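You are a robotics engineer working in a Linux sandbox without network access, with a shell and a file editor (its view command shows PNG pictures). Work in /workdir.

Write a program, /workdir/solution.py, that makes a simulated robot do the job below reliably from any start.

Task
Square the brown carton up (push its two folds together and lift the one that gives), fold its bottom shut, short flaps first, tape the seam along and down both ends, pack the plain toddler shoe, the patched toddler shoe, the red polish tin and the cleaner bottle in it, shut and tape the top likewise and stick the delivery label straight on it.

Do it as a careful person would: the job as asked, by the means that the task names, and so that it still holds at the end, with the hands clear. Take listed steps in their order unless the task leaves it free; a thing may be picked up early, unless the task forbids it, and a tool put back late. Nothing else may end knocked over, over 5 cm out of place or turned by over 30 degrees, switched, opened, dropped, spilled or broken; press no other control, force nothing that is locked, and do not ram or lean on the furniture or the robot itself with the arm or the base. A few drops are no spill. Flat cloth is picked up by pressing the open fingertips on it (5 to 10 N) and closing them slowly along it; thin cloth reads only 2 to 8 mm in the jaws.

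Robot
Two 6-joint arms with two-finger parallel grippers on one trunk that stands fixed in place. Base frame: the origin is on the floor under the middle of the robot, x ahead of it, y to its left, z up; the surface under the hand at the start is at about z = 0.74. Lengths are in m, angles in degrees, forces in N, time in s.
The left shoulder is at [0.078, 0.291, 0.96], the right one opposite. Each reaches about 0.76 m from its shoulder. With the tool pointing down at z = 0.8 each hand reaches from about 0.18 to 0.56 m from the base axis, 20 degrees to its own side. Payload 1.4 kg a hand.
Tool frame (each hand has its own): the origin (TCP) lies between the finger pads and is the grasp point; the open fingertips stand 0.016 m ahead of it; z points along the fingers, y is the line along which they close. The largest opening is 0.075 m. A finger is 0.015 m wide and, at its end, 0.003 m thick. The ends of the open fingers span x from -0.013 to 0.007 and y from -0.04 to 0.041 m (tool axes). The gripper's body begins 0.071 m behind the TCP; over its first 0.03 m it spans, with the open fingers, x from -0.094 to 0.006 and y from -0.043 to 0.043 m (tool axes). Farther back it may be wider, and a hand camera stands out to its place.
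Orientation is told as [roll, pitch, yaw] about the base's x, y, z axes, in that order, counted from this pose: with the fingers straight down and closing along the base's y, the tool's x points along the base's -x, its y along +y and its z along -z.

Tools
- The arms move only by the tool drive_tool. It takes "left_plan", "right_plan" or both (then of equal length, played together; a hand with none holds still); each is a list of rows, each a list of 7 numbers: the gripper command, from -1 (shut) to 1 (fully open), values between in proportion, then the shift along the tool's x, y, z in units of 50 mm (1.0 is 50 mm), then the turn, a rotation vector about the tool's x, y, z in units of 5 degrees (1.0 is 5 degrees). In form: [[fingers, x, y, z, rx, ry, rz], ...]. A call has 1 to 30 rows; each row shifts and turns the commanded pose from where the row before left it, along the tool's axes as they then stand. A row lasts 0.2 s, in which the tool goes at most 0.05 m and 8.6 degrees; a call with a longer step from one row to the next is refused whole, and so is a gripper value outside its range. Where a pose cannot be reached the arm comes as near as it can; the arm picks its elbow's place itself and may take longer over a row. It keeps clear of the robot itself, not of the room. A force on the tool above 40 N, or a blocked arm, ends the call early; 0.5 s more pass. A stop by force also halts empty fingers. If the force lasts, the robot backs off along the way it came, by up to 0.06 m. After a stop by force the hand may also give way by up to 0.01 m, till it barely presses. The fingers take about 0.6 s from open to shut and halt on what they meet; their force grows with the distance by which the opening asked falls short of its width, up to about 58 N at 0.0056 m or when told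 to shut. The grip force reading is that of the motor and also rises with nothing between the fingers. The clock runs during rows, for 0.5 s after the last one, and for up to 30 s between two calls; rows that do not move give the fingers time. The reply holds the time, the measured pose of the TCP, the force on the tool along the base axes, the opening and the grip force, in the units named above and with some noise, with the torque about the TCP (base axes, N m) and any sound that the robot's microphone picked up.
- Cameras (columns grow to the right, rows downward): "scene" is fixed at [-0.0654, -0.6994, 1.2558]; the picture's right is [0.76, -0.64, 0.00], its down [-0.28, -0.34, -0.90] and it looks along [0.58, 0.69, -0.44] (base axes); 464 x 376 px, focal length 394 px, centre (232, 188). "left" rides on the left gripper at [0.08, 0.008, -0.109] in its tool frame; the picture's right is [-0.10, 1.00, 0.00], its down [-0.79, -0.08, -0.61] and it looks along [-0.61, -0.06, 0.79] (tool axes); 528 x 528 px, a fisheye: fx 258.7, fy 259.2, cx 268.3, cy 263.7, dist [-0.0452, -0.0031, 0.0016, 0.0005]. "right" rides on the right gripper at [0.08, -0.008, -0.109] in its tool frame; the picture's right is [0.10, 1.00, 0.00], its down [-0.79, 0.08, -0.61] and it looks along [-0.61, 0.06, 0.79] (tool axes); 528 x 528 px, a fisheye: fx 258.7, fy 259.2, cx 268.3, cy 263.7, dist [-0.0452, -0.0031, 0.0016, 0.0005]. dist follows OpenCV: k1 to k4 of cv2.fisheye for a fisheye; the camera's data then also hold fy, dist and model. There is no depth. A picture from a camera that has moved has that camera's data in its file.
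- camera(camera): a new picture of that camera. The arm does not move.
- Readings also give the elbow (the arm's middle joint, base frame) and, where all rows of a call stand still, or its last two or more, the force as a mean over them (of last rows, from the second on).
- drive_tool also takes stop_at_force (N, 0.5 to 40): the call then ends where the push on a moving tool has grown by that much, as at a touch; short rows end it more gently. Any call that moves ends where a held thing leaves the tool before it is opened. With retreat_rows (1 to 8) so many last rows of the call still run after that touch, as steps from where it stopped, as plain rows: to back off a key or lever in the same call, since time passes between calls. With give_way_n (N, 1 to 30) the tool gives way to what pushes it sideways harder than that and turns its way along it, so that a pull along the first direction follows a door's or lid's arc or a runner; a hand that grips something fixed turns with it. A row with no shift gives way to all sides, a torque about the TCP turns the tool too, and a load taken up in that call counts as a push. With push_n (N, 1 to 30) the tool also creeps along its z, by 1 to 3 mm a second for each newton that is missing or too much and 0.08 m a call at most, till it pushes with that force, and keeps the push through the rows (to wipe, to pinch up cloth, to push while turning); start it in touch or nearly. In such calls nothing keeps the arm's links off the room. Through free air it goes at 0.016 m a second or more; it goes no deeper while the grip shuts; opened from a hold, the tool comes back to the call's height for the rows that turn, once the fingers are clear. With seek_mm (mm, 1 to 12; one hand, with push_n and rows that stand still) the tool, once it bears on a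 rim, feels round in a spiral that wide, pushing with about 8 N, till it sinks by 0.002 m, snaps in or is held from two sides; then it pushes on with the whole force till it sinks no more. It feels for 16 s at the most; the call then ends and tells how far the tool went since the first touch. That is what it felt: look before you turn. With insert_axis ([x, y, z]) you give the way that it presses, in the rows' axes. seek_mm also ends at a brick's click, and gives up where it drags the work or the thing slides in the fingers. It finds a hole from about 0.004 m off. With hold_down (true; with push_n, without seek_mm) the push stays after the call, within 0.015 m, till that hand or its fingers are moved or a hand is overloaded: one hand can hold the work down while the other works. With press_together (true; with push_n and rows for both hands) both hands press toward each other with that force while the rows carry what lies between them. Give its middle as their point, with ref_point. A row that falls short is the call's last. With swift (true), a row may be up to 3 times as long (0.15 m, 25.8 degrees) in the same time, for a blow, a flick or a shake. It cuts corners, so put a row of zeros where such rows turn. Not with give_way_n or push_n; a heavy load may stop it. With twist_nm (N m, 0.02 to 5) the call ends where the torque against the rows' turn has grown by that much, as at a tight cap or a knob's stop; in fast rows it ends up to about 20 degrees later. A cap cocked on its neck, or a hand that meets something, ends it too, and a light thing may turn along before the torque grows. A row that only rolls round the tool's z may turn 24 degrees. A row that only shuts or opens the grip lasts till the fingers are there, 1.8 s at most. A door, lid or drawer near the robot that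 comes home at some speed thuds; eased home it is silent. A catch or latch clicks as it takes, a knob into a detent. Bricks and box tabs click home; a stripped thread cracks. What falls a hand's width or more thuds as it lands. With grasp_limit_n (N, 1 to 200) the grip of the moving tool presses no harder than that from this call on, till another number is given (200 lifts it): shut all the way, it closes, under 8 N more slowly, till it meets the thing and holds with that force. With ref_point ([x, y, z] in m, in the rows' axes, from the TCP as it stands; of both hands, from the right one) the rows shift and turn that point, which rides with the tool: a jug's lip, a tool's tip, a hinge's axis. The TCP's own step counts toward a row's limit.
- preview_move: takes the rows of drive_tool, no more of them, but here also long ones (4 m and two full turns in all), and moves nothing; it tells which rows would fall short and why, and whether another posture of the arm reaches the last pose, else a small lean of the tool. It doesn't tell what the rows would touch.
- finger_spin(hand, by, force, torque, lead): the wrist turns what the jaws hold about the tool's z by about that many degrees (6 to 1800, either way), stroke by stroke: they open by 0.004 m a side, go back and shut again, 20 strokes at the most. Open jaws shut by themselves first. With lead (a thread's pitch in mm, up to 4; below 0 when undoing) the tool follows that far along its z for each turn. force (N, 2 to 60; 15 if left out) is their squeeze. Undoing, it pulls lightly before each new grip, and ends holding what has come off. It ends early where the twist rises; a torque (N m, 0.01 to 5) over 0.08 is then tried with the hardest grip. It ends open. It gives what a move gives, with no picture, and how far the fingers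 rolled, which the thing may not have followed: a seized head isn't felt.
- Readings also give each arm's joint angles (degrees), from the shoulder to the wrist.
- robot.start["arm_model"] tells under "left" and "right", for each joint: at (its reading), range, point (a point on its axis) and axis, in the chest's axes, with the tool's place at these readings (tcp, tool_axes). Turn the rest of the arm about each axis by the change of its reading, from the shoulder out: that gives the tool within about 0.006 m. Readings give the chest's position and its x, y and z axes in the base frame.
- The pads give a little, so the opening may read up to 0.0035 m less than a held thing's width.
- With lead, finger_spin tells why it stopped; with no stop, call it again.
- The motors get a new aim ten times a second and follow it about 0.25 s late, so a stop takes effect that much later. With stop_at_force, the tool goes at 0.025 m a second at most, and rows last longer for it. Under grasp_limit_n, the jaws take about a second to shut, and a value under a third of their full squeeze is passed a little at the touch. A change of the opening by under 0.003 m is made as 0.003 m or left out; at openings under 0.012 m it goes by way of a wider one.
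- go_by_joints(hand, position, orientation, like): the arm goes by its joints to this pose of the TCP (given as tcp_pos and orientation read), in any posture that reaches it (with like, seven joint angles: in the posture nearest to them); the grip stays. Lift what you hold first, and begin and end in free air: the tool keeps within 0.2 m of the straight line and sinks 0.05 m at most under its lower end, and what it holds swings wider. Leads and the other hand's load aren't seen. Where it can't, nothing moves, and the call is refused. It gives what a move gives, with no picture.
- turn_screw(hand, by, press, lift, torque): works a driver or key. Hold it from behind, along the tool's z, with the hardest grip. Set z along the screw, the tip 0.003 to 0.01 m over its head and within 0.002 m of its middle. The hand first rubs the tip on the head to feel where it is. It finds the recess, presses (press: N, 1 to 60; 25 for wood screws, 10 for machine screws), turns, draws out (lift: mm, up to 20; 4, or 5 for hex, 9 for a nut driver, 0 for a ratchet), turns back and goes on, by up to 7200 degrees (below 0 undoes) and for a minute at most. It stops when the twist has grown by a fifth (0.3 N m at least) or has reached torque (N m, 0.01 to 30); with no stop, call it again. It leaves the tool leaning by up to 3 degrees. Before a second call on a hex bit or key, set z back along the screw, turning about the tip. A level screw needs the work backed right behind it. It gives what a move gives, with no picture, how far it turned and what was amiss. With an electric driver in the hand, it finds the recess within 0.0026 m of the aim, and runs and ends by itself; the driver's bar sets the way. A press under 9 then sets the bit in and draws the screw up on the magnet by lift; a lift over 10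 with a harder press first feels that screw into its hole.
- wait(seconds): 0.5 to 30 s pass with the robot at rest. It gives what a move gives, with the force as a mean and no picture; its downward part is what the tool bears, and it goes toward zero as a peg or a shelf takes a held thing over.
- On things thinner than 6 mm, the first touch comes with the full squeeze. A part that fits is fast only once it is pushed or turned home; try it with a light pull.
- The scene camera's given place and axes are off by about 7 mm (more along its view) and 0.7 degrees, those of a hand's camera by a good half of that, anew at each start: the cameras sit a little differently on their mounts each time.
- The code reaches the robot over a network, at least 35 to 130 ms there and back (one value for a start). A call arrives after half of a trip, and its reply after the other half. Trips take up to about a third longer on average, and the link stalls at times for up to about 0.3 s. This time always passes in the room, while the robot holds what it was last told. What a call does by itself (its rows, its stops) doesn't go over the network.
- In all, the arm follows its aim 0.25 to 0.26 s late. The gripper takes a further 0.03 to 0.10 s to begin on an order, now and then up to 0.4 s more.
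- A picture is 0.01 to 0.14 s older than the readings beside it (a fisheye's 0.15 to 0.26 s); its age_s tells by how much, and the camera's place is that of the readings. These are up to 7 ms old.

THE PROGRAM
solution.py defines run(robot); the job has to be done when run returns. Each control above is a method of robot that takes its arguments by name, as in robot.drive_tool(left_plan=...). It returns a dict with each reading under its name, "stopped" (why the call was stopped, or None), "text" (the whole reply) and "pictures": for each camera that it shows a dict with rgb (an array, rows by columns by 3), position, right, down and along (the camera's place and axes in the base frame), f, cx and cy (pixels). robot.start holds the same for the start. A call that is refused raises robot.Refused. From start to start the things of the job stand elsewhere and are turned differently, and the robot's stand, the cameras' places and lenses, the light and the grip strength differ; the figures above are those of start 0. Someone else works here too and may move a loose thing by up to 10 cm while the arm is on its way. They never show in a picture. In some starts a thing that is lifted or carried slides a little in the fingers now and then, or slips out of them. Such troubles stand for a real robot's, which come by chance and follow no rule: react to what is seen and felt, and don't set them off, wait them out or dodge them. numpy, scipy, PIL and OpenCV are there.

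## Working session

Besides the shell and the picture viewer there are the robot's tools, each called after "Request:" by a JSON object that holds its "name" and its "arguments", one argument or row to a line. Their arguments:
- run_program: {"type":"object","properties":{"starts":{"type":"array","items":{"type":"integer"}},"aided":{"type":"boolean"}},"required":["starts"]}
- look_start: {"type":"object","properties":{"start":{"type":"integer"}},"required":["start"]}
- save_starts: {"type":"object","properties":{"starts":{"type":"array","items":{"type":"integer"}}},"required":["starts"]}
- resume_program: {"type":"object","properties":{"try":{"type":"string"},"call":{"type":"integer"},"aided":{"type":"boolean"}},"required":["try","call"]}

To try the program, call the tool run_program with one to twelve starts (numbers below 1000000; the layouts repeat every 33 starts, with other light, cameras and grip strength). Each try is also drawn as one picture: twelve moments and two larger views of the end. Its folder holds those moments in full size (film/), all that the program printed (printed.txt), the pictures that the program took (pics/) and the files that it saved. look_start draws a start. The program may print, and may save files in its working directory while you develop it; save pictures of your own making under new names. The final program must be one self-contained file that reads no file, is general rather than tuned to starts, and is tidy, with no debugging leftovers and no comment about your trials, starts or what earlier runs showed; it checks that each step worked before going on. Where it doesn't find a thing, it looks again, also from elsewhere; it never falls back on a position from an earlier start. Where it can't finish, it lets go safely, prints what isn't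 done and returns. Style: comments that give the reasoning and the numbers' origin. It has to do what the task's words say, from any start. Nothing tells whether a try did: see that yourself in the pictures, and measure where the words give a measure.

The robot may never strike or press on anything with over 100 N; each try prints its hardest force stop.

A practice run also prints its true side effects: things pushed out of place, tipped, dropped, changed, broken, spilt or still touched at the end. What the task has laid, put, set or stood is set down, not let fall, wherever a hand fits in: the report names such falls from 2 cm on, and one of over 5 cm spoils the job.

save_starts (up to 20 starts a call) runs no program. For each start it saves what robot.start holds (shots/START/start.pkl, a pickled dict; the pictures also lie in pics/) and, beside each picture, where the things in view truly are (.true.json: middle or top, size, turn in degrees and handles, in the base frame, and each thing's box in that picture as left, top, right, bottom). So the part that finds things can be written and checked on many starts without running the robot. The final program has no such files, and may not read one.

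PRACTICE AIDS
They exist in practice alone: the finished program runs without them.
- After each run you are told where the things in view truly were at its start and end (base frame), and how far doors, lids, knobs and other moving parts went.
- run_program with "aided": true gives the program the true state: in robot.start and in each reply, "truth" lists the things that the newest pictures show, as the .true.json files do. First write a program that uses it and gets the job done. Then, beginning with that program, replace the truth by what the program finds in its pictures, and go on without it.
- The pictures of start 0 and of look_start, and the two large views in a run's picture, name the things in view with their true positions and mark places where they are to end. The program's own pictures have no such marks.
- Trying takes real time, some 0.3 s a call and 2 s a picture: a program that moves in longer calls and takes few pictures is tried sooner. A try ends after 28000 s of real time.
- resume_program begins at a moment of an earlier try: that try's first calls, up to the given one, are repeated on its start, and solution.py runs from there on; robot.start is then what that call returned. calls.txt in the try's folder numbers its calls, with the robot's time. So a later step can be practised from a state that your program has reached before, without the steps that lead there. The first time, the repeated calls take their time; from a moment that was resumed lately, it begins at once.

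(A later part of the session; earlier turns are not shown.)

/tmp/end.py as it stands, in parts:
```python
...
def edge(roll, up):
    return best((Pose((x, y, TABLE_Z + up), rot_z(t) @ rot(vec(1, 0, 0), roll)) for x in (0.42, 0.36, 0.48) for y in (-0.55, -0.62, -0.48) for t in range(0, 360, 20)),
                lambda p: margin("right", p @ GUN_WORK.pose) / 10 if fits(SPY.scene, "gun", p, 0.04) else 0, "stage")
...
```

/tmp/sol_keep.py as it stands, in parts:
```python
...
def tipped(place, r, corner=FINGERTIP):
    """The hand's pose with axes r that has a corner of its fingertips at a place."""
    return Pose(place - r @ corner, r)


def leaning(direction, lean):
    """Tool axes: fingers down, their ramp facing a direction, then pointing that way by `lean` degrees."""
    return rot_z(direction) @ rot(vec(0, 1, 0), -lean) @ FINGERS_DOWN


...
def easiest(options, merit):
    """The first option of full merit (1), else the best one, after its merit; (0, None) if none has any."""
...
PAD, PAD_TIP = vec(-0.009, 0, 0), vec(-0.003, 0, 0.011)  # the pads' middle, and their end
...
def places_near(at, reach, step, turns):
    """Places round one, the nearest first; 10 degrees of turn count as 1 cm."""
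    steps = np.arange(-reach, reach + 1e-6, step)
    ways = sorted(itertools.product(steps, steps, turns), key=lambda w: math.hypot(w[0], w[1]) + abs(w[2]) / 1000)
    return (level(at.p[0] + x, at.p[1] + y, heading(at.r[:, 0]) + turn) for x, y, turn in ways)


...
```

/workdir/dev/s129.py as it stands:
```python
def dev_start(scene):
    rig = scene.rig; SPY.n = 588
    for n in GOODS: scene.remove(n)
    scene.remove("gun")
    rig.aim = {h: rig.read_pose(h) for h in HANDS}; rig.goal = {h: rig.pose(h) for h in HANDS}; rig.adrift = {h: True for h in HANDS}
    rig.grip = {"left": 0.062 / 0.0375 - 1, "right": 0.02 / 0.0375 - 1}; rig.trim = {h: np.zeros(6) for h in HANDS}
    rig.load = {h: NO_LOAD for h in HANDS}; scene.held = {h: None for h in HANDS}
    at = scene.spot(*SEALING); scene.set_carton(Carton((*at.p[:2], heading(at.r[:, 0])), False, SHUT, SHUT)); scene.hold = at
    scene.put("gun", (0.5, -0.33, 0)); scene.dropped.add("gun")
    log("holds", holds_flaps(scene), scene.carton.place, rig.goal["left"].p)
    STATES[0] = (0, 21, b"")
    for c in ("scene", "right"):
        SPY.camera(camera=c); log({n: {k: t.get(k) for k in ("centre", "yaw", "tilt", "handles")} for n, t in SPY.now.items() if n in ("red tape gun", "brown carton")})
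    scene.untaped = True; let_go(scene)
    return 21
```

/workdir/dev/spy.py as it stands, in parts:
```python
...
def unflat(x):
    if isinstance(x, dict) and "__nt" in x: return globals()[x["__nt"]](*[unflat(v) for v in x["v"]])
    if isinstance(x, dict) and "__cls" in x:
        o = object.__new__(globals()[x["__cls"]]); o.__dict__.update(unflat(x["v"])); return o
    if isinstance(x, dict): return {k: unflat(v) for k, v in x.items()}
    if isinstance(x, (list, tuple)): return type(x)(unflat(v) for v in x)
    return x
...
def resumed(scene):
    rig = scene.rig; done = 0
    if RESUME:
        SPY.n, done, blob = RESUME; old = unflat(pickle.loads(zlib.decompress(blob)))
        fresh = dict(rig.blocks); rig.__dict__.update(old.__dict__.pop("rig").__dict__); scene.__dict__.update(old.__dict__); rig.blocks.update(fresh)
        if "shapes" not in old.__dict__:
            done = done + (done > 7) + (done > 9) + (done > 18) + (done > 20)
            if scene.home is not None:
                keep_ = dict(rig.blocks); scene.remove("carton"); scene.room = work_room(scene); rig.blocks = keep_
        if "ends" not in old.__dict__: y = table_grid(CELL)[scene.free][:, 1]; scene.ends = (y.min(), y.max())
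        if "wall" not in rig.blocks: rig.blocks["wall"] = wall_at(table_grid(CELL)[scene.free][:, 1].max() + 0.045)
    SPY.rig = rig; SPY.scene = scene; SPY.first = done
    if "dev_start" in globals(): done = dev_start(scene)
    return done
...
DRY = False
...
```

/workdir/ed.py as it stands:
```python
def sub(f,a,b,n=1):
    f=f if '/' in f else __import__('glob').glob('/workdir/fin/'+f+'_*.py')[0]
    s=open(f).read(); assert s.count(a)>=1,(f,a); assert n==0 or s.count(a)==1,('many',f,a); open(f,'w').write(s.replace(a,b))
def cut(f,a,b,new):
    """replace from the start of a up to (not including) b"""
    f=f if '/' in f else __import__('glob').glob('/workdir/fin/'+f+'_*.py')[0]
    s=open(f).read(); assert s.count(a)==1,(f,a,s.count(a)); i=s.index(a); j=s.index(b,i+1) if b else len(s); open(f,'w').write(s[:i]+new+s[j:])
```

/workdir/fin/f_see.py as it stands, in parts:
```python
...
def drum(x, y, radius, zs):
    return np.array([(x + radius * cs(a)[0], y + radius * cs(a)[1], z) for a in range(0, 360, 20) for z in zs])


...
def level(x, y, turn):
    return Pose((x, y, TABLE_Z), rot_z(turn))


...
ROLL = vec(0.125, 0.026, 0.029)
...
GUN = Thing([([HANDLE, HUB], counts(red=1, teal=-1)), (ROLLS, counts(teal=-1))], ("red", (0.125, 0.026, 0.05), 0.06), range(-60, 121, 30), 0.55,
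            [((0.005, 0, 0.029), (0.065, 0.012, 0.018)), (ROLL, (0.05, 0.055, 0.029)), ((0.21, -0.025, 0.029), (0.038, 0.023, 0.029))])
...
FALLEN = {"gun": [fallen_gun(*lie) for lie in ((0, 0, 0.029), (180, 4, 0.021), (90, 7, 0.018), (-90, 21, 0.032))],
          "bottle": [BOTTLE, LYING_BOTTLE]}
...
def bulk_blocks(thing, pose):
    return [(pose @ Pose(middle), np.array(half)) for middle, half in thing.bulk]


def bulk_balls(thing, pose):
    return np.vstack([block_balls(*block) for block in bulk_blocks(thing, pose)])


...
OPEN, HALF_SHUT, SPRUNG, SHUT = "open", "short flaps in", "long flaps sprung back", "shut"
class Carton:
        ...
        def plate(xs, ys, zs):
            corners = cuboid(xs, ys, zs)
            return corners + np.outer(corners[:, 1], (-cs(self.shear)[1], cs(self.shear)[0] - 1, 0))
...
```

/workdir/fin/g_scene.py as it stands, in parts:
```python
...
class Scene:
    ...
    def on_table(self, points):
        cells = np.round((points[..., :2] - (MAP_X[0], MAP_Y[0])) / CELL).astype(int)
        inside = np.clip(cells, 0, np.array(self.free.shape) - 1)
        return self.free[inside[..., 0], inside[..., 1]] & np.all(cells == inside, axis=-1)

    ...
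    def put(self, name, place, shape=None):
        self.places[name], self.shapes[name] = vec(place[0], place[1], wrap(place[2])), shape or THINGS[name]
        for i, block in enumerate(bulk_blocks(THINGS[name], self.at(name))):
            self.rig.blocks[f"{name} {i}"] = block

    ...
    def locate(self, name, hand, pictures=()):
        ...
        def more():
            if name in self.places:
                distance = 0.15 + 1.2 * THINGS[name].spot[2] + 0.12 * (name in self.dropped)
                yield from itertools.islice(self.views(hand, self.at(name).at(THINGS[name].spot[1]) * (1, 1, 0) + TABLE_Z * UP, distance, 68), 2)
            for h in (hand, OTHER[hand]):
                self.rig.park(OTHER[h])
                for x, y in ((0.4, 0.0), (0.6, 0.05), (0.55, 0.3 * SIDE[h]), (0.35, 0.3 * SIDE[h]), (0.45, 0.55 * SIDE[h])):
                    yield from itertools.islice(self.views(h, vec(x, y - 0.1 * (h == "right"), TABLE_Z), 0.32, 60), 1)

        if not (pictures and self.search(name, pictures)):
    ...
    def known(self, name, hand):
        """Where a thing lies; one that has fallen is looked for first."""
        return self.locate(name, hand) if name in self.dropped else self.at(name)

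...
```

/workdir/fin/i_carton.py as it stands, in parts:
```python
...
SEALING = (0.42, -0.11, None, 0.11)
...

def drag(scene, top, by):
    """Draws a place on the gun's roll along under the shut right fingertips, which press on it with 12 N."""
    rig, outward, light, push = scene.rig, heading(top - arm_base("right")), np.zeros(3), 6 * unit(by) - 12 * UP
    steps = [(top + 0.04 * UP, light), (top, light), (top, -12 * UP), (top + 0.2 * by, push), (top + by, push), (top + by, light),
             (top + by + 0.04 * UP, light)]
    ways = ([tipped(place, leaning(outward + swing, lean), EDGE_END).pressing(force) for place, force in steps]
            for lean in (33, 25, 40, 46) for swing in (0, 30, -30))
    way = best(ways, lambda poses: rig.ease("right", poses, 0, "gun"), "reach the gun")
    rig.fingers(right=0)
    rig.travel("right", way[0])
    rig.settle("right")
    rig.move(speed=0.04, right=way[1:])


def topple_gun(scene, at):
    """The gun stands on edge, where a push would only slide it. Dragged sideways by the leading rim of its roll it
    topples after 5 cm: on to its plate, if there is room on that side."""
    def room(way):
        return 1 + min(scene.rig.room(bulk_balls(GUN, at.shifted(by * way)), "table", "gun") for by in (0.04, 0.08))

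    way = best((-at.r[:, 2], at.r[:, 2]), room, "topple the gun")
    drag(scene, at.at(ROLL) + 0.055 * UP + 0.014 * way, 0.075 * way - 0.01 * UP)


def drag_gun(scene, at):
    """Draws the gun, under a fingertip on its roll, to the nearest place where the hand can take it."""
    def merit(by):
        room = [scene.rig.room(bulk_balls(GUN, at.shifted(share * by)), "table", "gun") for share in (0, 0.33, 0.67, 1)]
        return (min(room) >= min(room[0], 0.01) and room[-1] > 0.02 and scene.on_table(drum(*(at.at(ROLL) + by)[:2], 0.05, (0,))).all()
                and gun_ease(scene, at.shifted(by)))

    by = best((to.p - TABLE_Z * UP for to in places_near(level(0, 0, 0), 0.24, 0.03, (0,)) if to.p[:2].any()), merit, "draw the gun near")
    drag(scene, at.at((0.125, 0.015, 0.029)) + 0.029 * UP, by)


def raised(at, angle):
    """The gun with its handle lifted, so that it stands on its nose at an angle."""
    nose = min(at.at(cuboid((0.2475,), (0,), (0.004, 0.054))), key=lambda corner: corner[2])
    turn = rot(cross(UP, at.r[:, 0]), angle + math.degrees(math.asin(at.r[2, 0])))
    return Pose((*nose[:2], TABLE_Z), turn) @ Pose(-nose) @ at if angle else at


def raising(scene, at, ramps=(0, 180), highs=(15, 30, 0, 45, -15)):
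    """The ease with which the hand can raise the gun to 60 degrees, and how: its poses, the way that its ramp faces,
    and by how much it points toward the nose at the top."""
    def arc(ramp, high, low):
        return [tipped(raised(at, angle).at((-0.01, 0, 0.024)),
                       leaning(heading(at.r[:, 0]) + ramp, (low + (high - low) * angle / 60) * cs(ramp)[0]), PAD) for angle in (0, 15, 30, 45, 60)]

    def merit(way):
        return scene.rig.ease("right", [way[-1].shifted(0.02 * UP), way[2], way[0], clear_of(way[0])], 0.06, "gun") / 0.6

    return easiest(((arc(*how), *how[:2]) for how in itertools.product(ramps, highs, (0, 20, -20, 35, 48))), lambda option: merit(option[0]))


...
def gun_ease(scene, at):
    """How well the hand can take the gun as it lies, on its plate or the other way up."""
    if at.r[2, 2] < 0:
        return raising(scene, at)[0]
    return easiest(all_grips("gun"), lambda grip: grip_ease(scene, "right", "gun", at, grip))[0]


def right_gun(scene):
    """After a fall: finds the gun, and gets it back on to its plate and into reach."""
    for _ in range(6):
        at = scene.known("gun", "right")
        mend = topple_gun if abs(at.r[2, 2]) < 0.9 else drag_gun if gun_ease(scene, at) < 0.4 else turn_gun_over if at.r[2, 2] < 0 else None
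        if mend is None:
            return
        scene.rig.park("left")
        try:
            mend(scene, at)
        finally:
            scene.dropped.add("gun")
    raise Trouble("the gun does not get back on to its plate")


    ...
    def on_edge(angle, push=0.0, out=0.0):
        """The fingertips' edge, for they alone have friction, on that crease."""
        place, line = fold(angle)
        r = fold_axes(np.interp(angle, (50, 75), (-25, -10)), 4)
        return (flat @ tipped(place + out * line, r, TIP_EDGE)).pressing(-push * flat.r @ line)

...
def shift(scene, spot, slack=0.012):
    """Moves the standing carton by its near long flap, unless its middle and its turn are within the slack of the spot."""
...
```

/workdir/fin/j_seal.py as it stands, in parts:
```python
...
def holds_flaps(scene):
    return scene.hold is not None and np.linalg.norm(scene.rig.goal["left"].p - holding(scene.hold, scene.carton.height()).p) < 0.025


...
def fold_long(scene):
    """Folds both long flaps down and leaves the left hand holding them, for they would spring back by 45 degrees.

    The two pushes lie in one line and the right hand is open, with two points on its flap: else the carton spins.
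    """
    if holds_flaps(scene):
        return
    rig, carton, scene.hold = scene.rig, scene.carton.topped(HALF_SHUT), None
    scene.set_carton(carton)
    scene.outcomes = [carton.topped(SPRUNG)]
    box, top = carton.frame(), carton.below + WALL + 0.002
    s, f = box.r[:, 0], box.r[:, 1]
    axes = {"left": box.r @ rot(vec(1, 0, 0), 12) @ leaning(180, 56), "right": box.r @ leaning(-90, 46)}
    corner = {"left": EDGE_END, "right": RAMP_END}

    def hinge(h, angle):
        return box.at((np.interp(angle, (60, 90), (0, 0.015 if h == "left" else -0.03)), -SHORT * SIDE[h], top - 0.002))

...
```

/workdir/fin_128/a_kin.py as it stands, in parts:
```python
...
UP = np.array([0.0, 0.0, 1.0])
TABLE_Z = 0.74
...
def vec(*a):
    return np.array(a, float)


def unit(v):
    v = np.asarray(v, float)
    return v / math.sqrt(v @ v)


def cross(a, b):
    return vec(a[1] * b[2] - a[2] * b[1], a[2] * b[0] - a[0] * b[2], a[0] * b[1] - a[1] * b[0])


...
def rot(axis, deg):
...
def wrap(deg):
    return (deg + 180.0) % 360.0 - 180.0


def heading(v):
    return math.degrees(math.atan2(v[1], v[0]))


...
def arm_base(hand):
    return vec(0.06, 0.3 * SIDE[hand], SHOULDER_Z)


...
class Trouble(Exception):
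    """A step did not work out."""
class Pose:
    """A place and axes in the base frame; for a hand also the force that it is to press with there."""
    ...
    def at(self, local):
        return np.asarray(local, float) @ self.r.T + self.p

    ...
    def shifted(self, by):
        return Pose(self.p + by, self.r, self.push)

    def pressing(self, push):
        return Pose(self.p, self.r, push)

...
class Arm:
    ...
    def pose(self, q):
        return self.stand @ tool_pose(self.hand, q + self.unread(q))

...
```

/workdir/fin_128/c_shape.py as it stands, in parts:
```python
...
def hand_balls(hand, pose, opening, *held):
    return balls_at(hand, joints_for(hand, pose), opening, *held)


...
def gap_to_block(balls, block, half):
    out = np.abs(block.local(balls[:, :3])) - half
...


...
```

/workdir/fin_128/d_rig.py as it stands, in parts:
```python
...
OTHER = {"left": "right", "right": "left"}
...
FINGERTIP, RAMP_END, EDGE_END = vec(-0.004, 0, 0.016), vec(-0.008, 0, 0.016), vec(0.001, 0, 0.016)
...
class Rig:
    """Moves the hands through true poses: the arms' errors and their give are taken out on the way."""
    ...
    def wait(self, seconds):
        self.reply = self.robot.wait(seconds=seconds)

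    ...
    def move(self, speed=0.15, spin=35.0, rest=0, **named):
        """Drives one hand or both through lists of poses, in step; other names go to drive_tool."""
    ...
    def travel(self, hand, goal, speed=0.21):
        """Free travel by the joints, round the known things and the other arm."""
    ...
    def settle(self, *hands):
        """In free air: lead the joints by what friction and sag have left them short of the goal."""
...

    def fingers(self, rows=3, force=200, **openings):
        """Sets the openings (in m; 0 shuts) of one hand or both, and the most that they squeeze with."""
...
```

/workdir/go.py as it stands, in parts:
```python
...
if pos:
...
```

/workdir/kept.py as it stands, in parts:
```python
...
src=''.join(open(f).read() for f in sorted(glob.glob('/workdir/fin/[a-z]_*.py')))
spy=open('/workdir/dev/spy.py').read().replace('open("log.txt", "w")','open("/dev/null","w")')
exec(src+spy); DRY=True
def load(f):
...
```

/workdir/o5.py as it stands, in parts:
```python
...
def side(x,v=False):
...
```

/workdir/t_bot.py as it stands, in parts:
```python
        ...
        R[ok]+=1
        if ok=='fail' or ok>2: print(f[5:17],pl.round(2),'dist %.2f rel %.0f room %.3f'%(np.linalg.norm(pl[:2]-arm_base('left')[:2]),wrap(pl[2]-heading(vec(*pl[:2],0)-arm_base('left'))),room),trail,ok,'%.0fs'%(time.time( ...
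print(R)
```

```bash
cd /workdir && cat > /tmp/e.py <<'E'
exec(open('/workdir/ed.py').read())
cut('i','def drag(scene','def raised(','''def topple_gun(scene, at):
    """The gun stands on edge, where a push only slides it. So the jaws take its roll or its nose and tilt it by
    55 degrees, from where it sinks on to its side: on to its plate, if there is room for that."""
    rig, holds = scene.rig, {"gun 1": at.at(ROLL) + 0.036 * UP, "gun 2": at.at((0.233, -0.034, 0.028))}

    def tilting(way, part, lean, end):
        foot = level(*at.at(ROLL)[:2], 0).p + 0.027 * way
        pinch = tipped(holds[part], leaning(heading(at.r[:, 0]) + end, lean), PAD)
        poses = [Pose(foot, rot(cross(UP, way), angle)) @ Pose(-foot) @ pinch for angle in (0, 18, 36, 55)]
        return [pinch.shifted(-0.06 * pinch.r[:, 2]), *poses, poses[-1].shifted(-0.06 * poses[-1].r[:, 2])]

    def merit(how):
        poses, room = tilting(*how), min(rig.room(bulk_balls(GUN, at.shifted(by * how[0])), "table", "gun") for by in (0.04, 0.08))
        ease = min(rig.ease("right", poses[:2], 0.075, how[1]), rig.ease("right", poses[2:], 0.075, "gun"))
        return min(ease / 0.6, max(0.05, 1 + 20 * room))

    poses = tilting(*best(itertools.product((-at.r[:, 2], at.r[:, 2]), holds, (0, 20, 35, 48, 60, 72, -20, -35, -48), (0, 180)), merit, "topple the gun"))
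    rig.fingers(right=0.075)
    rig.travel("right", poses[0])
    rig.settle("right")
    rig.move(speed=0.04, rest=1, right=poses[1])
    rig.fingers(rows=6, force=30, right=0)
    rig.move(speed=0.04, spin=20, right=poses[2:-1])
    rig.fingers(rows=4, right=0.075)
    rig.move(speed=0.04, right=poses[-1])


def drag_gun(scene, at):
    """Draws the gun, under fingertips that press on its roll with 12 N, to the nearest place where the hand can take it."""
    rig, top = scene.rig, at.at((0.125, 0.015, 0.029)) + 0.029 * UP

    def merit(by):
        room = [rig.room(bulk_balls(GUN, at.shifted(share * by)), "table", "gun") for share in (0, 0.33, 0.67, 1)]
        return (min(room) >= min(room[0], 0.01) and room[-1] > 0.02 and scene.on_table(drum(*(at.at(ROLL) + by)[:2], 0.05, (0,))).all()
                and gun_ease(scene, at.shifted(by)))

    def stroke(lean, swing):
        start, push = tipped(top, leaning(heading(top - arm_base("right")) + swing, lean), EDGE_END), 6 * unit(by) - 12 * UP
        return [start.shifted(0.04 * UP), start, start.pressing(-12 * UP), start.shifted(0.2 * by).pressing(push),
                start.shifted(by).pressing(push), start.shifted(by), start.shifted(by + 0.04 * UP)]

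    by = best((to.p - TABLE_Z * UP for to in places_near(level(0, 0, 0), 0.24, 0.03, (0,)) if to.p[:2].any()), merit, "draw the gun near")
    poses = stroke(*best(itertools.product((33, 25, 40, 46), (0, 30, -30)), lambda how: rig.ease("right", stroke(*how), 0, "gun"), "reach the gun"))
    rig.fingers(right=0)
    rig.travel("right", poses[0])
    rig.settle("right")
    rig.move(speed=0.04, right=poses[1:])


''')
E
python3 /tmp/e.py && grep -n "def shifted" -A4 fin/a_kin.py && cat > t_top.py <<'E'
# coverage of topple_gun over random on-edge poses
exec(open('/workdir/kept.py').read())
import time
log=lambda *a:None
class Stop(Exception): pass
def fing(s,**k): raise Stop
Rig.fingers=fing
_best=best; got=[]
def best(o,m,w):
    e,f=easiest(o,m); got[:]=[e,f]
    if e<=0: raise Trouble(w)
    return f
rng=np.random.default_rng(0); R=collections.Counter()
S=pickle.load(open('/workdir/runs/133_start200/states.pkl','rb')); sc=unflat(pickle.loads(zlib.decompress(S[604][2])))
cases=[(3,0.737,-0.365,190),(3,0.729,-0.343,200),(3,.719,-.382,220)]
while len(cases)<60:
    k=rng.choice([2,3]); r=vec(rng.uniform(0.3,0.62),rng.uniform(-0.6,-0.28),0); h=rng.uniform(-180,180)
    p=r-(level(0,0,h)@FALLEN['gun'][k].lie).at(ROLL); at=level(*p[:2],h)@FALLEN['gun'][k].lie
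    if sc.rig.room(bulk_balls(GUN,at),'table','gun')>0: cases.append((k,*p[:2],h))
for k,*pl in cases:
    sc.put('gun',pl,FALLEN['gun'][k]); at=sc.at('gun'); t0=time.time()
    try: topple_gun(sc,at)
    except (Stop,Trouble): pass
    e,f=got; R[min(int(e*4+.999),4)]+=1; r=at.at(ROLL)-arm_base('right')
    if e<0.5 or len(cases) and tuple([k,*pl]) in cases[:3]: print(k,at.at(ROLL)[:2].round(2),'dist %.2f rel %.0f'%(np.hypot(*r[:2]),wrap(pl[2]-heading(r))),'ease %.2f'%e,f and (round(f[0]@at.r[:,2]),f[1:]),'%.1fs'%(time.time()-t0))
print(sorted(R.items()))
E
python3 t_top.py
```

```text
170:    def shifted(self, by):
171-        return Pose(self.p + by, self.r, self.push)
172-
173-    def pressing(self, push):
174-        return Pose(self.p, self.r, push)
3 [ 0.61 -0.39] dist 0.56 rel -161 ease 0.62 (1, ('gun 2', 60, 180)) 0.1s
3 [ 0.61 -0.39] dist 0.56 rel -151 ease 1.25 (1, ('gun 2', 72, 180)) 0.1s
3 [ 0.62 -0.46] dist 0.59 rel -124 ease 0.05 (-1, ('gun 2', 35, 180)) 0.1s
3 [ 0.56 -0.31] dist 0.50 rel 39 ease 0.00 None 0.1s
3 [ 0.3  -0.33] dist 0.24 rel -162 ease 0.00 None 0.1s
3 [ 0.6  -0.48] dist 0.57 rel -123 ease 0.27 (-1, ('gun 2', 35, 180)) 0.1s
3 [ 0.6  -0.46] dist 0.56 rel -180 ease 0.00 None 0.1s
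2 [ 0.6  -0.45] dist 0.56 rel 108 ease 0.00 None 0.1s
3 [ 0.3  -0.32] dist 0.25 rel 179 ease 0.00 None 0.1s
2 [ 0.56 -0.45] dist 0.52 rel -80 ease 0.00 None 0.1s
3 [ 0.53 -0.4 ] dist 0.49 rel -157 ease 0.00 None 0.1s
2 [ 0.49 -0.33] dist 0.43 rel -124 ease 0.00 None 0.1s
3 [ 0.4  -0.54] dist 0.42 rel 172 ease 0.39 (1, ('gun 2', 20, 180)) 0.1s
2 [ 0.32 -0.44] dist 0.30 rel 116 ease 0.00 None 0.1s
3 [ 0.52 -0.5 ] dist 0.50 rel 99 ease 0.00 None 0.1s
2 [ 0.46 -0.35] dist 0.41 rel -140 ease 0.00 None 0.1s
3 [ 0.62 -0.54] dist 0.61 rel -170 ease 0.32 (-1, ('gun 2', 20, 180)) 0.1s
3 [ 0.58 -0.57] dist 0.59 rel 103 ease 0.00 None 0.1s
[(0, 12), (1, 1), (2, 3), (3, 9), (4, 35)]
```

```bash
cd /workdir && cat > /tmp/e.py <<'E'
exec(open('/workdir/ed.py').read())
cut('i','def topple_gun(scene','def drag_gun(','''def on_edge(at):
    return abs(at.r[2, 2]) < 0.9


def toppling(scene, at):
    """The ease with which the hand can tilt a gun that stands on edge, and its poses. Toward the plate is tried first."""
    rig, blocks = scene.rig, bulk_blocks(GUN, at)
    holds = {1: at.at(ROLL) + 0.036 * UP, 2: at.at((0.233, -0.034, 0.028))}  # on these blocks: its roll and its nose

    def tilting(way, part, lean, end):
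        foot = level(*at.at(ROLL)[:2], 0).p + 0.027 * way
        pinch = tipped(holds[part], leaning(heading(at.r[:, 0]) + end, lean), PAD)
        poses = [Pose(foot, rot(cross(UP, way), angle)) @ Pose(-foot) @ pinch for angle in (0, 18, 36, 55)]
        return [pinch.shifted(-0.06 * pinch.r[:, 2]), *poses, poses[-1].shifted(-0.06 * poses[-1].r[:, 2])]

    def merit(how):
        (way, part, *_), poses = how, tilting(*how)
        ease = rig.ease("right", poses, 0.075, "gun") / 0.6
        if ease > 0:
            balls = np.vstack([hand_balls("right", pose, 0.075) for pose in poses[:2]])
            ease = min(ease, *(gap_to_block(balls, *block) / 0.01 for i, block in enumerate(blocks) if i != part),
                       *(1 + 50 * rig.room(bulk_balls(GUN, at.shifted(by * way)), "table", "gun") for by in (0.04, 0.08)))
        return ease

    ease, how = easiest(itertools.product((-at.r[:, 2], at.r[:, 2]), holds, (0, 20, 35, 48, 60, 72, -20, -35, -48), (0, 180)), merit)
    return ease, how and tilting(*how)


def topple_gun(scene, at):
    """A push only slides a gun that stands on edge. So the jaws tilt it by 55 degrees, from where it sinks on to its side."""
    rig, poses = scene.rig, toppling(scene, at)[1]
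    rig.fingers(right=0.075)
    rig.travel("right", poses[0])
    rig.settle("right")
    rig.move(speed=0.04, rest=1, right=poses[1])
    rig.fingers(rows=6, force=30, right=0)
    rig.move(speed=0.04, spin=20, right=poses[2:-1])
    rig.fingers(rows=4, right=0.075)
    rig.move(speed=0.04, right=poses[-1])


''')
sub('i','''    rig, top = scene.rig, at.at((0.125, 0.015, 0.029)) + 0.029 * UP
''','''    rig, top = scene.rig, at.at(ROLL) + 0.055 * UP if on_edge(at) else at.at((0.125, 0.015, 0.029)) + 0.029 * UP
''')
sub('i','''    """How well the hand can take the gun as it lies, on its plate or the other way up."""
''','''    """How well the hand can take the gun as it lies: on edge, plate up or on its plate."""
    if on_edge(at):
        return toppling(scene, at)[0]
''')
sub('i','''mend = topple_gun if abs(at.r[2, 2]) < 0.9 else drag_gun if gun_ease(scene, at) < 0.4 else turn_gun_over if at.r[2, 2] < 0 else None''',
'''mend = drag_gun if gun_ease(scene, at) < 0.4 else topple_gun if on_edge(at) else turn_gun_over if at.r[2, 2] < 0 else None''')
s=open('/workdir/t_top.py').read(); i=s.index('for k,*pl in cases:')
open('/workdir/t_top.py','w').write(s[:i]+'''def best(o,m,w):
    e,f=easiest(o,m); got.append((w,round(e,2),np.round(f,2) if f is not None else f))
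    if e<=0: raise Trouble(w)
    return f
for k,*pl in cases:
    sc.put('gun',pl,FALLEN['gun'][k]); at=sc.at('gun'); t0=time.time(); e=gun_ease(sc,at); got[:]=[]; r=at.at(ROLL)-arm_base('right')
    if e>=0.4: R['topple']+=1
    else:
        try: drag_gun(sc,at)
        except Stop: R['drag']+=1
        except Trouble: R['fail']+=1
    if e<0.4 or tuple([k,*pl]) in cases[:3]: print(k,at.at(ROLL)[:2].round(2),'dist %.2f rel %.0f'%(np.hypot(*r[:2]),wrap(pl[2]-heading(r))),'ease %.2f'%e,[g[1:] for g in got],'%.1fs'%(time.time()-t0))
print(R)
''')
E
python3 /tmp/e.py && grep -n "on_edge" fin/*.py | cut -c1-110; python3 t_top.py | sed 's/np.float64//g;s/array//g'
```

```text
fin/i_carton.py:52:def on_edge(at):
fin/i_carton.py:95:    rig, top = scene.rig, at.at(ROLL) + 0.055 * UP if on_edge(at) else at.at((0.125, 0.015,
fin/i_carton.py:166:    if on_edge(at):
fin/i_carton.py:177:        mend = drag_gun if gun_ease(scene, at) < 0.4 else topple_gun if on_edge(at) else t
fin/i_carton.py:282:    def on_edge(angle, push=0.0, out=0.0):
fin/i_carton.py:318:        rig.move(speed=0.025, rest=1, right=[on_edge(2, 0, 0.006), on_edge(2, 0, -0.018)])
fin/i_carton.py:323:        rig.move(speed=0.04, right=on_edge(2, 0, 0.006))
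fin/i_carton.py:326:    rig.move(speed=0.03, right=on_edge(12, 1, -0.018))
fin/i_carton.py:328:    if squeeze(on_edge, (12, 5)) < 0.395:
fin/i_carton.py:330:    if abs(squeeze(on_edge, (14, 17), (16, 17), (25, 13), (40, 8), (55, 5), (72, 3)) - 0.3
fin/i_carton.py:334:    rig.move(speed=0.05, left=behind(), right=[on_edge(65), on_edge(50, 0, 0.01), on_edge(
3 [ 0.61 -0.39] dist 0.56 rel -161 ease 0.62 [] 0.1s
3 [ 0.61 -0.39] dist 0.56 rel -151 ease 1.25 [] 0.0s
3 [ 0.62 -0.46] dist 0.59 rel -124 ease 0.00 [(1.02, ([-0.06, -0.06,  0.  ])), (1, ([33,  0]))] 0.4s
3 [ 0.56 -0.31] dist 0.50 rel 39 ease 0.00 [(1.34, ([-0.03, -0.12,  0.  ])), (1, ([33,  0]))] 0.7s
3 [ 0.3  -0.33] dist 0.24 rel -162 ease 0.00 [(1.32, ([ 0.06, -0.06,  0.  ])), (1, ([33,  0]))] 0.3s
3 [ 0.37 -0.4 ] dist 0.33 rel -132 ease 0.34 [(1.15, ([ 0.  , -0.03,  0.  ])), (1, ([33,  0]))] 0.1s
3 [ 0.6  -0.48] dist 0.57 rel -123 ease 0.00 [(1.04, ([-0.03, -0.06,  0.  ])), (1, ([33,  0]))] 0.6s
3 [ 0.6  -0.46] dist 0.56 rel -180 ease 0.00 [(1.31, ([-0.03,  0.03,  0.  ])), (1, ([33,  0]))] 0.2s
2 [ 0.6  -0.45] dist 0.56 rel 108 ease 0.00 [(1.02, ([-0.03,  0.  ,  0.  ])), (1, ([33,  0]))] 0.0s
3 [ 0.3  -0.32] dist 0.25 rel 179 ease 0.00 [(1.67, ([ 0.12, -0.03,  0.  ])), (1, ([33,  0]))] 0.9s
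3 [ 0.61 -0.55] dist 0.60 rel -165 ease 0.00 [(1.51, ([-0.03,  0.03,  0.  ])), (1, ([40,  0]))] 0.2s
2 [ 0.56 -0.45] dist 0.52 rel -80 ease 0.00 [(1.29, ([-0.03,  0.  ,  0.  ])), (1, ([33,  0]))] 0.0s
3 [ 0.53 -0.4 ] dist 0.49 rel -157 ease 0.00 [(1.08, ([-0.06, -0.06,  0.  ])), (1, ([33,  0]))] 0.7s
2 [ 0.39 -0.47] dist 0.37 rel 141 ease 0.38 [(1.08, ([0.  , 0.03, 0.  ])), (1, ([33,  0]))] 0.1s
2 [ 0.49 -0.33] dist 0.43 rel -124 ease 0.00 [(1.67, ([-0.03, -0.12,  0.  ])), (1, ([33,  0]))] 0.3s
3 [ 0.4  -0.54] dist 0.42 rel 172 ease 0.00 [(1.29, ([0.03, 0.06, 0.  ])), (1, ([33,  0]))] 0.6s
3 [ 0.51 -0.37] dist 0.46 rel -111 ease 0.01 [(1.15, ([-0.03, -0.06,  0.  ])), (1, ([33,  0]))] 0.3s
2 [ 0.32 -0.44] dist 0.30 rel 116 ease 0.00 [(1.43, ([ 0.03, -0.03,  0.  ])), (1, ([33,  0]))] 0.2s
3 [ 0.52 -0.5 ] dist 0.50 rel 99 ease 0.00 [(1.15, ([0.  , 0.06, 0.  ])), (1, ([33,  0]))] 0.1s
2 [ 0.46 -0.35] dist 0.41 rel -140 ease 0.00 [(1.67, ([-0.03, -0.06,  0.  ])), (1, ([33,  0]))] 0.2s
2 [ 0.49 -0.54] dist 0.49 rel 140 ease 0.00 [(1.04, ([0.03, 0.  , 0.  ])), (1, ([33,  0]))] 0.2s
3 [ 0.62 -0.54] dist 0.61 rel -170 ease 0.00 [(1.1, ([-0.09,  0.09,  0.  ])), (1, ([40,  0]))] 0.7s
3 [ 0.58 -0.57] dist 0.59 rel 103 ease 0.00 [(1.05, ([-0.06,  0.12,  0.  ])), (1, ([33,  0]))] 0.5s
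Counter({'topple': 39, 'drag': 21})
```

```bash
cd /workdir && sed -i 's/on_edge(at)/edgewise(at)/g' fin/i_carton.py && python3 - <<'E'
exec(open('/workdir/ed.py').read())
sub('i','''    for _ in range(6):
        at = scene.known("gun", "right")''','''    for _ in range(8):
        at = scene.known("gun", "right")''')
E
python3 go.py 130_start200 15 halt=1 dry=0 end=dev/s129.py
```

```text
runs/130_start200 call 352
```

Request:
{"name": "resume_program", "arguments": {
  "try": "129_start200",
  "call": 588,
  "aided": true
}}

```text
start 200: the program ran to its end; ended at 1570 s after 262 calls; force stops 0; side effects: none; picture: runs/134_start200/film.png
truly, at the start (base frame, m): brown carton middle [0.434, -0.004, 0.742], turned -95.0 degrees; plain toddler shoe middle [0.325, 0.277, 0.761], turned -1.0 degrees; brown carton inside top [0.385, 0.001, 0.828], turned -95.0 degrees; patched toddler shoe middle [0.461, 0.176, 0.761], turned 80.0 degrees; red polish tin middle [0.455, 0.342, 0.752], turned -77.0 degrees; cleaner bottle middle [0.639, 0.179, 0.784], turned -138.0 degrees; delivery label middle [0.572, 0.301, 0.815], turned -76.0 degrees; brown carton back bottom flap middle [0.32, -0.164, 0.752], turned to 0.0 degrees (shut 90.0, open 0.0); brown carton front bottom flap middle [0.336, 0.005, 0.742], turned to 0.0 degrees (shut 90.0, open 0.0); brown carton left bottom flap middle [0.343, 0.04, 0.749], turned to 0.0 degrees (shut 90.0, open 0.0); brown carton right bottom flap middle [0.32, -0.199, 0.745], turned to -0.0 degrees (shut 90.0, open 0.0); brown carton back wall middle [0.418, -0.173, 0.752], turned to 178.0 degrees (shut 90.0, open 0.0); brown carton left wall middle [0.438, 0.031, 0.749], turned to 2.0 degrees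 (shut 90.0, open 0.0); brown carton right wall middle [0.415, -0.208, 0.745], turned to 2.0 degrees (shut 90.0, open 0.0); label feeder middle [0.597, 0.307, 0.777], turned -76.0 degrees; brown carton back top flap middle [0.517, -0.183, 0.752], turned to 0.0 degrees (shut 90.0, open 0.0)
truly, at the end (base frame, m): brown carton middle [0.499, -0.059, 0.797], turned -47.0 degrees; delivery label middle [0.401, -0.142, 0.855], turned -139.0 degrees; brown carton back top flap middle [0.4, -0.143, 0.853], turned to 90.2 degrees (shut 90.0, open 0.0); brown carton right top flap middle [0.488, -0.172, 0.847], turned to 92.3 degrees (shut 90.0, open 0.0); brown carton back wall middle [0.368, -0.172, 0.797], turned to 87.9 degrees (shut 90.0, open 0.0); brown carton front top flap middle [0.468, -0.088, 0.853], turned to 90.3 degrees (shut 90.0, open 0.0); brown carton right wall middle [0.517, -0.205, 0.797], turned to 92.1 degrees (shut 90.0, open 0.0); brown carton left top flap middle [0.379, -0.059, 0.849], turned to 90.0 degrees (shut 90.0, open 0.0)
truly, parts that move: brown carton back bottom flap turns from 90 (shut) to 0 (open) degrees: 0 at the start, 0 to 90 on the way, 90 at the end; brown carton front bottom flap turns from 90 (shut) to 0 (open) degrees: 0 at the start, 0 to 90 on the way, 90 at the end; brown carton left bottom flap turns from 90 (shut) to 0 (open) degrees: 0 at the start, 0 to 0 on the way, 0 at the end; brown carton right bottom flap turns from 90 (shut) to 0 (open) degrees: -0 at the start, -0 to 89.7 on the way, 89.7 at the end; brown carton back wall turns from 90 (shut) to 0 (open) degrees: 178 at the start, 87.9 to 178 on the way, 87.9 at the end; brown carton left wall turns from 90 (shut) to 0 (open) degrees: 2 at the start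, 2 to 92.1 on the way, 92.1 at the end; brown carton right wall turns from 90 (shut) to 0 (open) degrees: 2 at the start, 2 to 92.1 on the way, 92.1 at the end; brown carton back top flap turns from 90 (shut) to 0 (open) degrees: 0 at the start, 0 to 90.3 on the way, 90.2 at the end
```

```bash
cd /workdir && grep -v "^#[0-9]*$" runs/134_start200/log.txt | sed -n '/== 21/,$p' | grep -v "^#\|^   R \[" | cut -c1-150 | head -70
```

```text
== 21 have the tape gun ready again  call 604 t1097 cpu1
   search gun 0.736 -0.366 190 off -2 -4 -3 tilt 90 q0.92 [ 0.4 -0.9  0. ]
   MOVED red tape gun [  8. -51.  -1.] tilt 144
   MOVED red tape gun [  1. -14. -22.] tilt 176
   search gun 0.751 -0.454 190 off 0 -12 -8 tilt 176 q0.78 [ 0.1  0.  -1. ]
   best draw the gun near [-0.15  0.03  0.  ] 1.51
   best reach the gun (33, 0) 1
   MOVED red tape gun [-144.   29.    7.] tilt 174
   search gun 0.610 -0.422 193 off -3 -0 -3 tilt 176 q0.65 [ 0.1  0.  -1. ]
   search gun 0.610 -0.421 -167 off -3 1 -3 tilt 176 q0.74 [ 0.1  0.  -1. ]
   best raise the gun  0.79
   best lay the gun down  1.67
   search gun 0.605 -0.417 -166 off -8 5 -2 tilt 176 q0.63 [ 0.1  0.  -1. ]
   search gun 0.321 -0.622 27 off 4 3 1 q0.80 
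   search gun 0.320 -0.623 27 off 3 2 1 q0.72 
   best carry the gun  1
   search gun 0.320 -0.621 26 off 3 4 0 q0.69 
== 22 fold the long top flaps  call 678 t1263 cpu44
   long margins {'left': [38, 41, 46], 'right': [33, 39, 41]}
   angles 10 [18. 14.] [ -3. -11.   2.] [ 2.  9. -7.] L[3, -69, 175] R[-2, 71, 186] box [-8, 5] y0.5 t90
   angles 16 [20. 17.] [ -6. -17.   3.] [  3.  13. -12.] L[4, -66, 176] R[-2, 69, 182] box [-8, 5] y0.5 t90
   angles 22 [20. 19.] [ -7. -18.   4.] [  2.  12. -10.] L[2, -66, 174] R[1, 68, 173] box [-8, 5] y0.5 t90
   angles 28 [28. 25.] [ -9. -19.   6.] [ 3. 10. -9.] L[2, -58, 170] R[-1, 61, 171] box [-8, 5] y0.5 t90
   angles 35 [33. 32.] [-10. -17.   7.] [ 1.  6. -6.] L[1, -54, 168] R[2, 56, 165] box [-8, 5] y0.5 t90
   angles 43 [43. 41.] [-13. -16.  10.] [ 1.  3. -3.] L[2, -46, 160] R[1, 48, 160] box [-8, 5] y0.5 t90
   angles 52 [52. 51.] [-14. -12.  11.] [ 0. -0. -0.] L[3, -39, 154] R[1, 40, 154] box [-8, 5] y0.5 t90
   angles 63 [63. 64.] [-12.  -6.  10.] [-2. -4.  3.] L[4, -32, 144] R[0, 34, 142] box [-8, 5] y0.5 t90
   angles 76 [79. 79.] [-8. -3.  7.] [-8. -7.  5.] L[10, -24, 129] R[-9, 29, 128] box [-8, 5] y0.5 t90
   angles 90 [91. 86.] [-2.  0. -1.] [ 0.  5. -6.] L[17, -21, 116] R[-30, 16, 122] box [-11, 2] y1.5 t90
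   carton 0.432 -0.109 133 off -2 7 -0 shear -2 q0.96
== 23 tape the top  call 717 t1307 cpu46
   search gun 0.279 -0.683 45 off 1 5 0 q0.73 
   best grip the gun  1
   search gun 0.282 -0.682 45 off 4 6 0 q0.83 
   gun in hand [-0.001  3.   ] q0.90
wall [-9, -84, 57] y-180 t90
   tape 4 11 {'rip': 17, 'snap': 1} True wall [-9, -84, 57] y-180 t90
== 24 put the tape gun down  call 773 t1414 cpu48
== 25 stick the label on  call 780 t1433 cpu49
   carton 0.432 -0.109 133 off -2 7 0 shear -2 q0.97
   search label 0.568 0.307 15 off -4 6 1 q0.79 
   best reach the label (22, 0, 1) 1
   search label 0.565 0.305 13 off -7 4 -1 q1.03 
   see label [-0.003  0.002  1.   ] q0.80
== 26 see that the label lies straight  call 825 t1533 cpu51
   see label [-0.003 -0.001 -2.   ] q0.89
   label label [ 3. -3. -1.] turn -2 tilt 0
== 27 put the tape gun back  call 829 t1536 cpu51
   search gun 0.281 -0.684 45 off 3 5 1 q0.71 
   best carry the gun  1
   search gun 0.279 -0.684 46 off 1 5 2 q0.93 
   search gun 0.469 -0.484 -2 off 5 3 0 q0.72 
== 28 take the hands away  call 849 t1567 cpu52
```

```bash
cd /workdir && cat > dev/drop.py <<'E'
FRAC = 0.7
_play0 = Rig._play; ONCE = []
def _play(s, aims, o):
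    if not DRY and not ONCE and SPY.scene.held["right"] and "right" in aims and len(aims["right"]) > 15 and np.linalg.norm(aims["right"][-1].p - aims["right"][0].p) > 0.15:
        ONCE.append(1); _play0(s, {"right": aims["right"][:int(FRAC * len(aims["right"]))]}, o)
        s.goal["right"] = s.pose("right"); s.fingers(rows=3, right=0.05); s.wait(1)
        log("DROPPED at", s.goal["right"].p); raise Trouble("dropped on purpose")
    return _play0(s, aims, o)
Rig._play = _play
E
cat > dl.sh <<'E'
#!/bin/bash
grep -v "^#\|^   R \[\|angles\|margins\|^wall" /workdir/runs/$1_*/log.txt | cut -c1-140 | head -${2:-45}
E
chmod +x dl.sh; python3 go.py 134_start200 23 halt=0 until=24 dry=0 end=dev/drop.py
```

```text
runs/134_start200 call 717
```

Request:
{"name": "resume_program", "arguments": {
  "try": "134_start200",
  "call": 717,
  "aided": true
}}

```text
start 200: the program ran to its end; ended at 1904 s after 447 calls; force stops 1, the hardest at 50 N; side effects: parcel bench red thread tipped; parcel bench red thread on the floor; parcel bench red thread was pushed out of place; parcel bench red thread was dropped, not set down; picture: runs/135_start200/film.png
truly, at the start (base frame, m): brown carton middle [0.434, -0.004, 0.742], turned -95.0 degrees; plain toddler shoe middle [0.325, 0.277, 0.761], turned -1.0 degrees; brown carton inside top [0.385, 0.001, 0.828], turned -95.0 degrees; patched toddler shoe middle [0.461, 0.176, 0.761], turned 80.0 degrees; red polish tin middle [0.455, 0.342, 0.752], turned -77.0 degrees; cleaner bottle middle [0.639, 0.179, 0.784], turned -138.0 degrees; delivery label middle [0.572, 0.301, 0.815], turned -76.0 degrees; brown carton back bottom flap middle [0.32, -0.164, 0.752], turned to 0.0 degrees (shut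 90.0, open 0.0); brown carton front bottom flap middle [0.336, 0.005, 0.742], turned to 0.0 degrees (shut 90.0, open 0.0); brown carton left bottom flap middle [0.343, 0.04, 0.749], turned to 0.0 degrees (shut 90.0, open 0.0); brown carton right bottom flap middle [0.32, -0.199, 0.745], turned to -0.0 degrees (shut 90.0, open 0.0); brown carton back wall middle [0.418, -0.173, 0.752], turned to 178.0 degrees (shut 90.0, open 0.0); brown carton left wall middle [0.438, 0.031, 0.749], turned to 2.0 degrees (shut 90.0, open 0.0); brown carton right wall middle [0.415, -0.208, 0.745], turned to 2.0 degrees (shut 90.0, open 0.0); label feeder middle [0.597, 0.307, 0.777], turned -76.0 degrees; brown carton back top flap middle [0.517, -0.183, 0.752], turned to 0.0 degrees (shut 90.0, open 0.0)
truly, at the end (base frame, m): brown carton middle [0.593, -0.024, 0.797], turned -84.0 degrees; delivery label middle [0.572, 0.301, 0.815], turned -76.0 degrees; brown carton left top flap middle [0.496, 0.048, 0.85], turned to 89.0 degrees (shut 90.0, open 0.0); brown carton right top flap middle [0.517, -0.108, 0.848], turned to 92.2 degrees (shut 90.0, open 0.0)
truly, parts that move: brown carton back bottom flap turns from 90 (shut) to 0 (open) degrees: 0 at the start, 0 to 90 on the way, 90 at the end; brown carton front bottom flap turns from 90 (shut) to 0 (open) degrees: 0 at the start, 0 to 0 on the way, 0 at the end; brown carton left bottom flap turns from 90 (shut) to 0 (open) degrees: 0 at the start, 0 to 89.7 on the way, 89.7 at the end; brown carton right bottom flap turns from 90 (shut) to 0 (open) degrees: -0 at the start, -0 to 89.7 on the way, 89.7 at the end; brown carton back wall turns from 90 (shut) to 0 (open) degrees: 178 at the start, 87.9 to 178 on the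 way, 87.9 at the end; brown carton left wall turns from 90 (shut) to 0 (open) degrees: 2 at the start, 2 to 92.1 on the way, 92.1 at the end; brown carton right wall turns from 90 (shut) to 0 (open) degrees: 2 at the start, 2 to 92.1 on the way, 92.1 at the end; brown carton back top flap turns from 90 (shut) to 0 (open) degrees: 0 at the start, 0 to 80.3 on the way, 52.8 at the end
Trying to tape the top: the gun is not to be seen
Trying to fold the long top flaps: the left hand cannot reach [0.631 0.004 0.927]
Trying to fold the long top flaps: the left hand cannot reach [0.629 0.002 0.927]
Trying to fold the long top flaps: the left hand cannot reach [0.629 0.003 0.927]
Trying to fold the long top flaps: the left hand cannot reach [0.629 0.003 0.927]
Trying to fold the long top flaps: the left hand cannot reach [0.628 0.002 0.927]
Trying to fold the long top flaps: the left hand cannot reach [0.629 0.001 0.927]
Not done: fold the long top flaps; tape the top; put the tape gun down; stick the label on; see that the label lies straight
Trying to put the tape gun back: the gun is not to be seen
Trying to put the tape gun back: the gun is not to be seen
Trying to put the tape gun back: the gun is not to be seen
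Trying to put the tape gun back: the gun is not to be seen
Trying to put the tape gun back: the gun is not to be seen
Trying to put the tape gun back: the gun is not to be seen
Not done: put the tape gun back
```

```bash
cd /workdir && ./dl.sh 135
```

```text
== 23 tape the top  call 717 t1301 cpu1
   search gun 0.691 -0.658 -20 off 43 -185 151 tilt 175 q0.00 
   search gun 0.696 -0.658 -20 off 47 -185 151 tilt 176 q0.00 
   search gun 0.696 -0.658 -20 off 46 -182 151 tilt 176 q0.00 
   search gun 0.696 -0.658 -20 q0.00 
   search gun 0.696 -0.658 -20 off 44 -177 151 tilt 174 q0.00 
   search gun 0.696 -0.658 -20 off 44 -176 152 tilt 174 q0.00 
   search gun 0.220 -0.716 95 off -433 -234 -93 tilt 176 q0.00 
   search gun 0.208 -0.752 105 q0.00 
   search gun 0.208 -0.752 105 q0.00 
   search gun 0.208 -0.752 105 q0.00 
   search gun 0.208 -0.752 105 q0.00 
   search gun 0.208 -0.752 105 q0.00 
TROUBLE  the gun is not to be seen | locate < take < tape
   carton 0.508 -0.020 95 off 1 10 -1 shear -2 q1.13
== 21 have the tape gun ready again  call 773 t1380 cpu12
== 22 fold the long top flaps  call 773 t1380 cpu12
TROUBLE  the left hand cannot reach [0.631 0.004 0.927] | travel < approach < fold_long
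   carton 0.506 -0.022 96 off -0 8 -0 shear -2 q0.93
== 22 fold the long top flaps  call 788 t1400 cpu13
TROUBLE  the left hand cannot reach [0.629 0.002 0.927] | travel < approach < fold_long
   carton 0.506 -0.022 96 off -0 8 -0 shear -2 q0.92
== 22 fold the long top flaps  call 803 t1420 cpu14
TROUBLE  the left hand cannot reach [0.629 0.003 0.927] | travel < approach < fold_long
   carton 0.506 -0.021 95 off -0 9 -1 shear -2 q0.92
== 22 fold the long top flaps  call 818 t1441 cpu16
TROUBLE  the left hand cannot reach [0.629 0.003 0.927] | travel < approach < fold_long
   carton 0.505 -0.022 96 off -1 8 -0 shear -2 q0.93
== 22 fold the long top flaps  call 833 t1462 cpu17
TROUBLE  the left hand cannot reach [0.628 0.002 0.927] | travel < approach < fold_long
   carton 0.505 -0.022 95 off -1 8 -1 shear -2 q0.92
== 22 fold the long top flaps  call 848 t1482 cpu18
TROUBLE  the left hand cannot reach [0.629 0.001 0.927] | travel < approach < fold_long
   carton 0.506 -0.022 96 off -0 8 -0 shear -2 q0.93
== 27 put the tape gun back  call 863 t1503 cpu19
   search gun 0.566 -0.487 -50 off -88 -1 122 tilt 176 q0.00 
   search gun 0.558 -0.475 -52 off -96 11 120 tilt 176 q0.00 
   search gun 0.563 -0.479 -52 off -91 7 120 tilt 176 q0.00 
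   search gun 0.569 -0.489 -50 off -85 -3 122 tilt 176 q0.00 
   search gun 0.570 -0.482 -52 off -84 4 120 tilt 176 q0.16 
   search gun 0.570 -0.482 -52 off -84 4 120 tilt 176 q0.16 
   search gun 0.720 -0.646 -30 off 66 -160 142 tilt 176 q0.00 
   search gun 0.720 -0.646 -30 q0.00 
   search gun 0.720 -0.646 -30 q0.00 
   search gun 0.720 -0.646 -30 q0.00 
```

```bash
cd /workdir && grep -n "^def shift" -A16 fin/i_carton.py | cut -c1-170; cat > /tmp/e.py <<'E'
exec(open('/workdir/ed.py').read())
sub('g',''' + TABLE_Z * UP, distance, 68), 2)
            for h in (hand, OTHER[hand]):
''',''' + TABLE_Z * UP, distance, 68), 2)
                self.dropped.add(name)  # it may have been knocked over
            if self.untaped:  # the left hand has to let the flaps go first
                return
            for h in (hand, OTHER[hand]):
''')
sub('j','''    if holds_flaps(scene):
        return
    rig, carton, scene.hold =''','''    if holds_flaps(scene):
        return
    if scene.carton.upper == HALF_SHUT:
        shift(scene, SEALING, slack=0.04)
    rig, carton, scene.hold =''')
E
python3 /tmp/e.py; python3 go.py 126_start1008 10 halt=0 until=11 dry=0 end=dev/drop.py; sed -i 's/^    rig = scene.rig; done = 0$/    rig = scene.rig; done = 0/' dev/spy.py; python3 - <<'E'
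s=open('/workdir/dev/spy.py').read()
if 'untaped' not in s:
    s=s.replace('''        if "ends" not in old.__dict__''','''        if "untaped" not in old.__dict__: scene.untaped = scene.hold is not None
        if "ends" not in old.__dict__''')
    open('/workdir/dev/spy.py','w').write(s)
E
python3 go.py 126_start1008 10 halt=0 until=11 dry=0 end=dev/drop.py
```

```text
405:def shift(scene, spot, slack=0.012):
406-    """Moves the standing carton by its near long flap, unless its middle and its turn are within the slack of the spot."""
407-    rig, to = scene.rig, scene.spot(*spot)
408-    for _ in range(3):
409-        carton = scene.carton
410-        box = carton.frame()
411-        if np.linalg.norm(box.p - to.p) < slack and abs(heading(to.r.T @ box.r[:, 0])) < slack / 0.003:
412-            return
413-
414-        def pinch(at, lean, up=0.0):
415-            # Higher up, the wrist can't point straight down.
416-            return at @ Pose((0, SHORT + 0.001, carton.height() - 0.023 + up), rot(vec(1, 0, 0), -250 * up) @ leaning(180, lean))
417-
418-        lean = best((0, 10, 20, 30, -10, 40), lambda k: 0.5 + margin("right", pinch(box, k), pinch(to, k)) / 10,
419-                    "reach the near flap")
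420-        rig.fingers(right=0.05)
421-        rig.travel("right", pinch(box, lean, 0.05))
runs/126_start1008 call 202
runs/126_start1008 call 202
```

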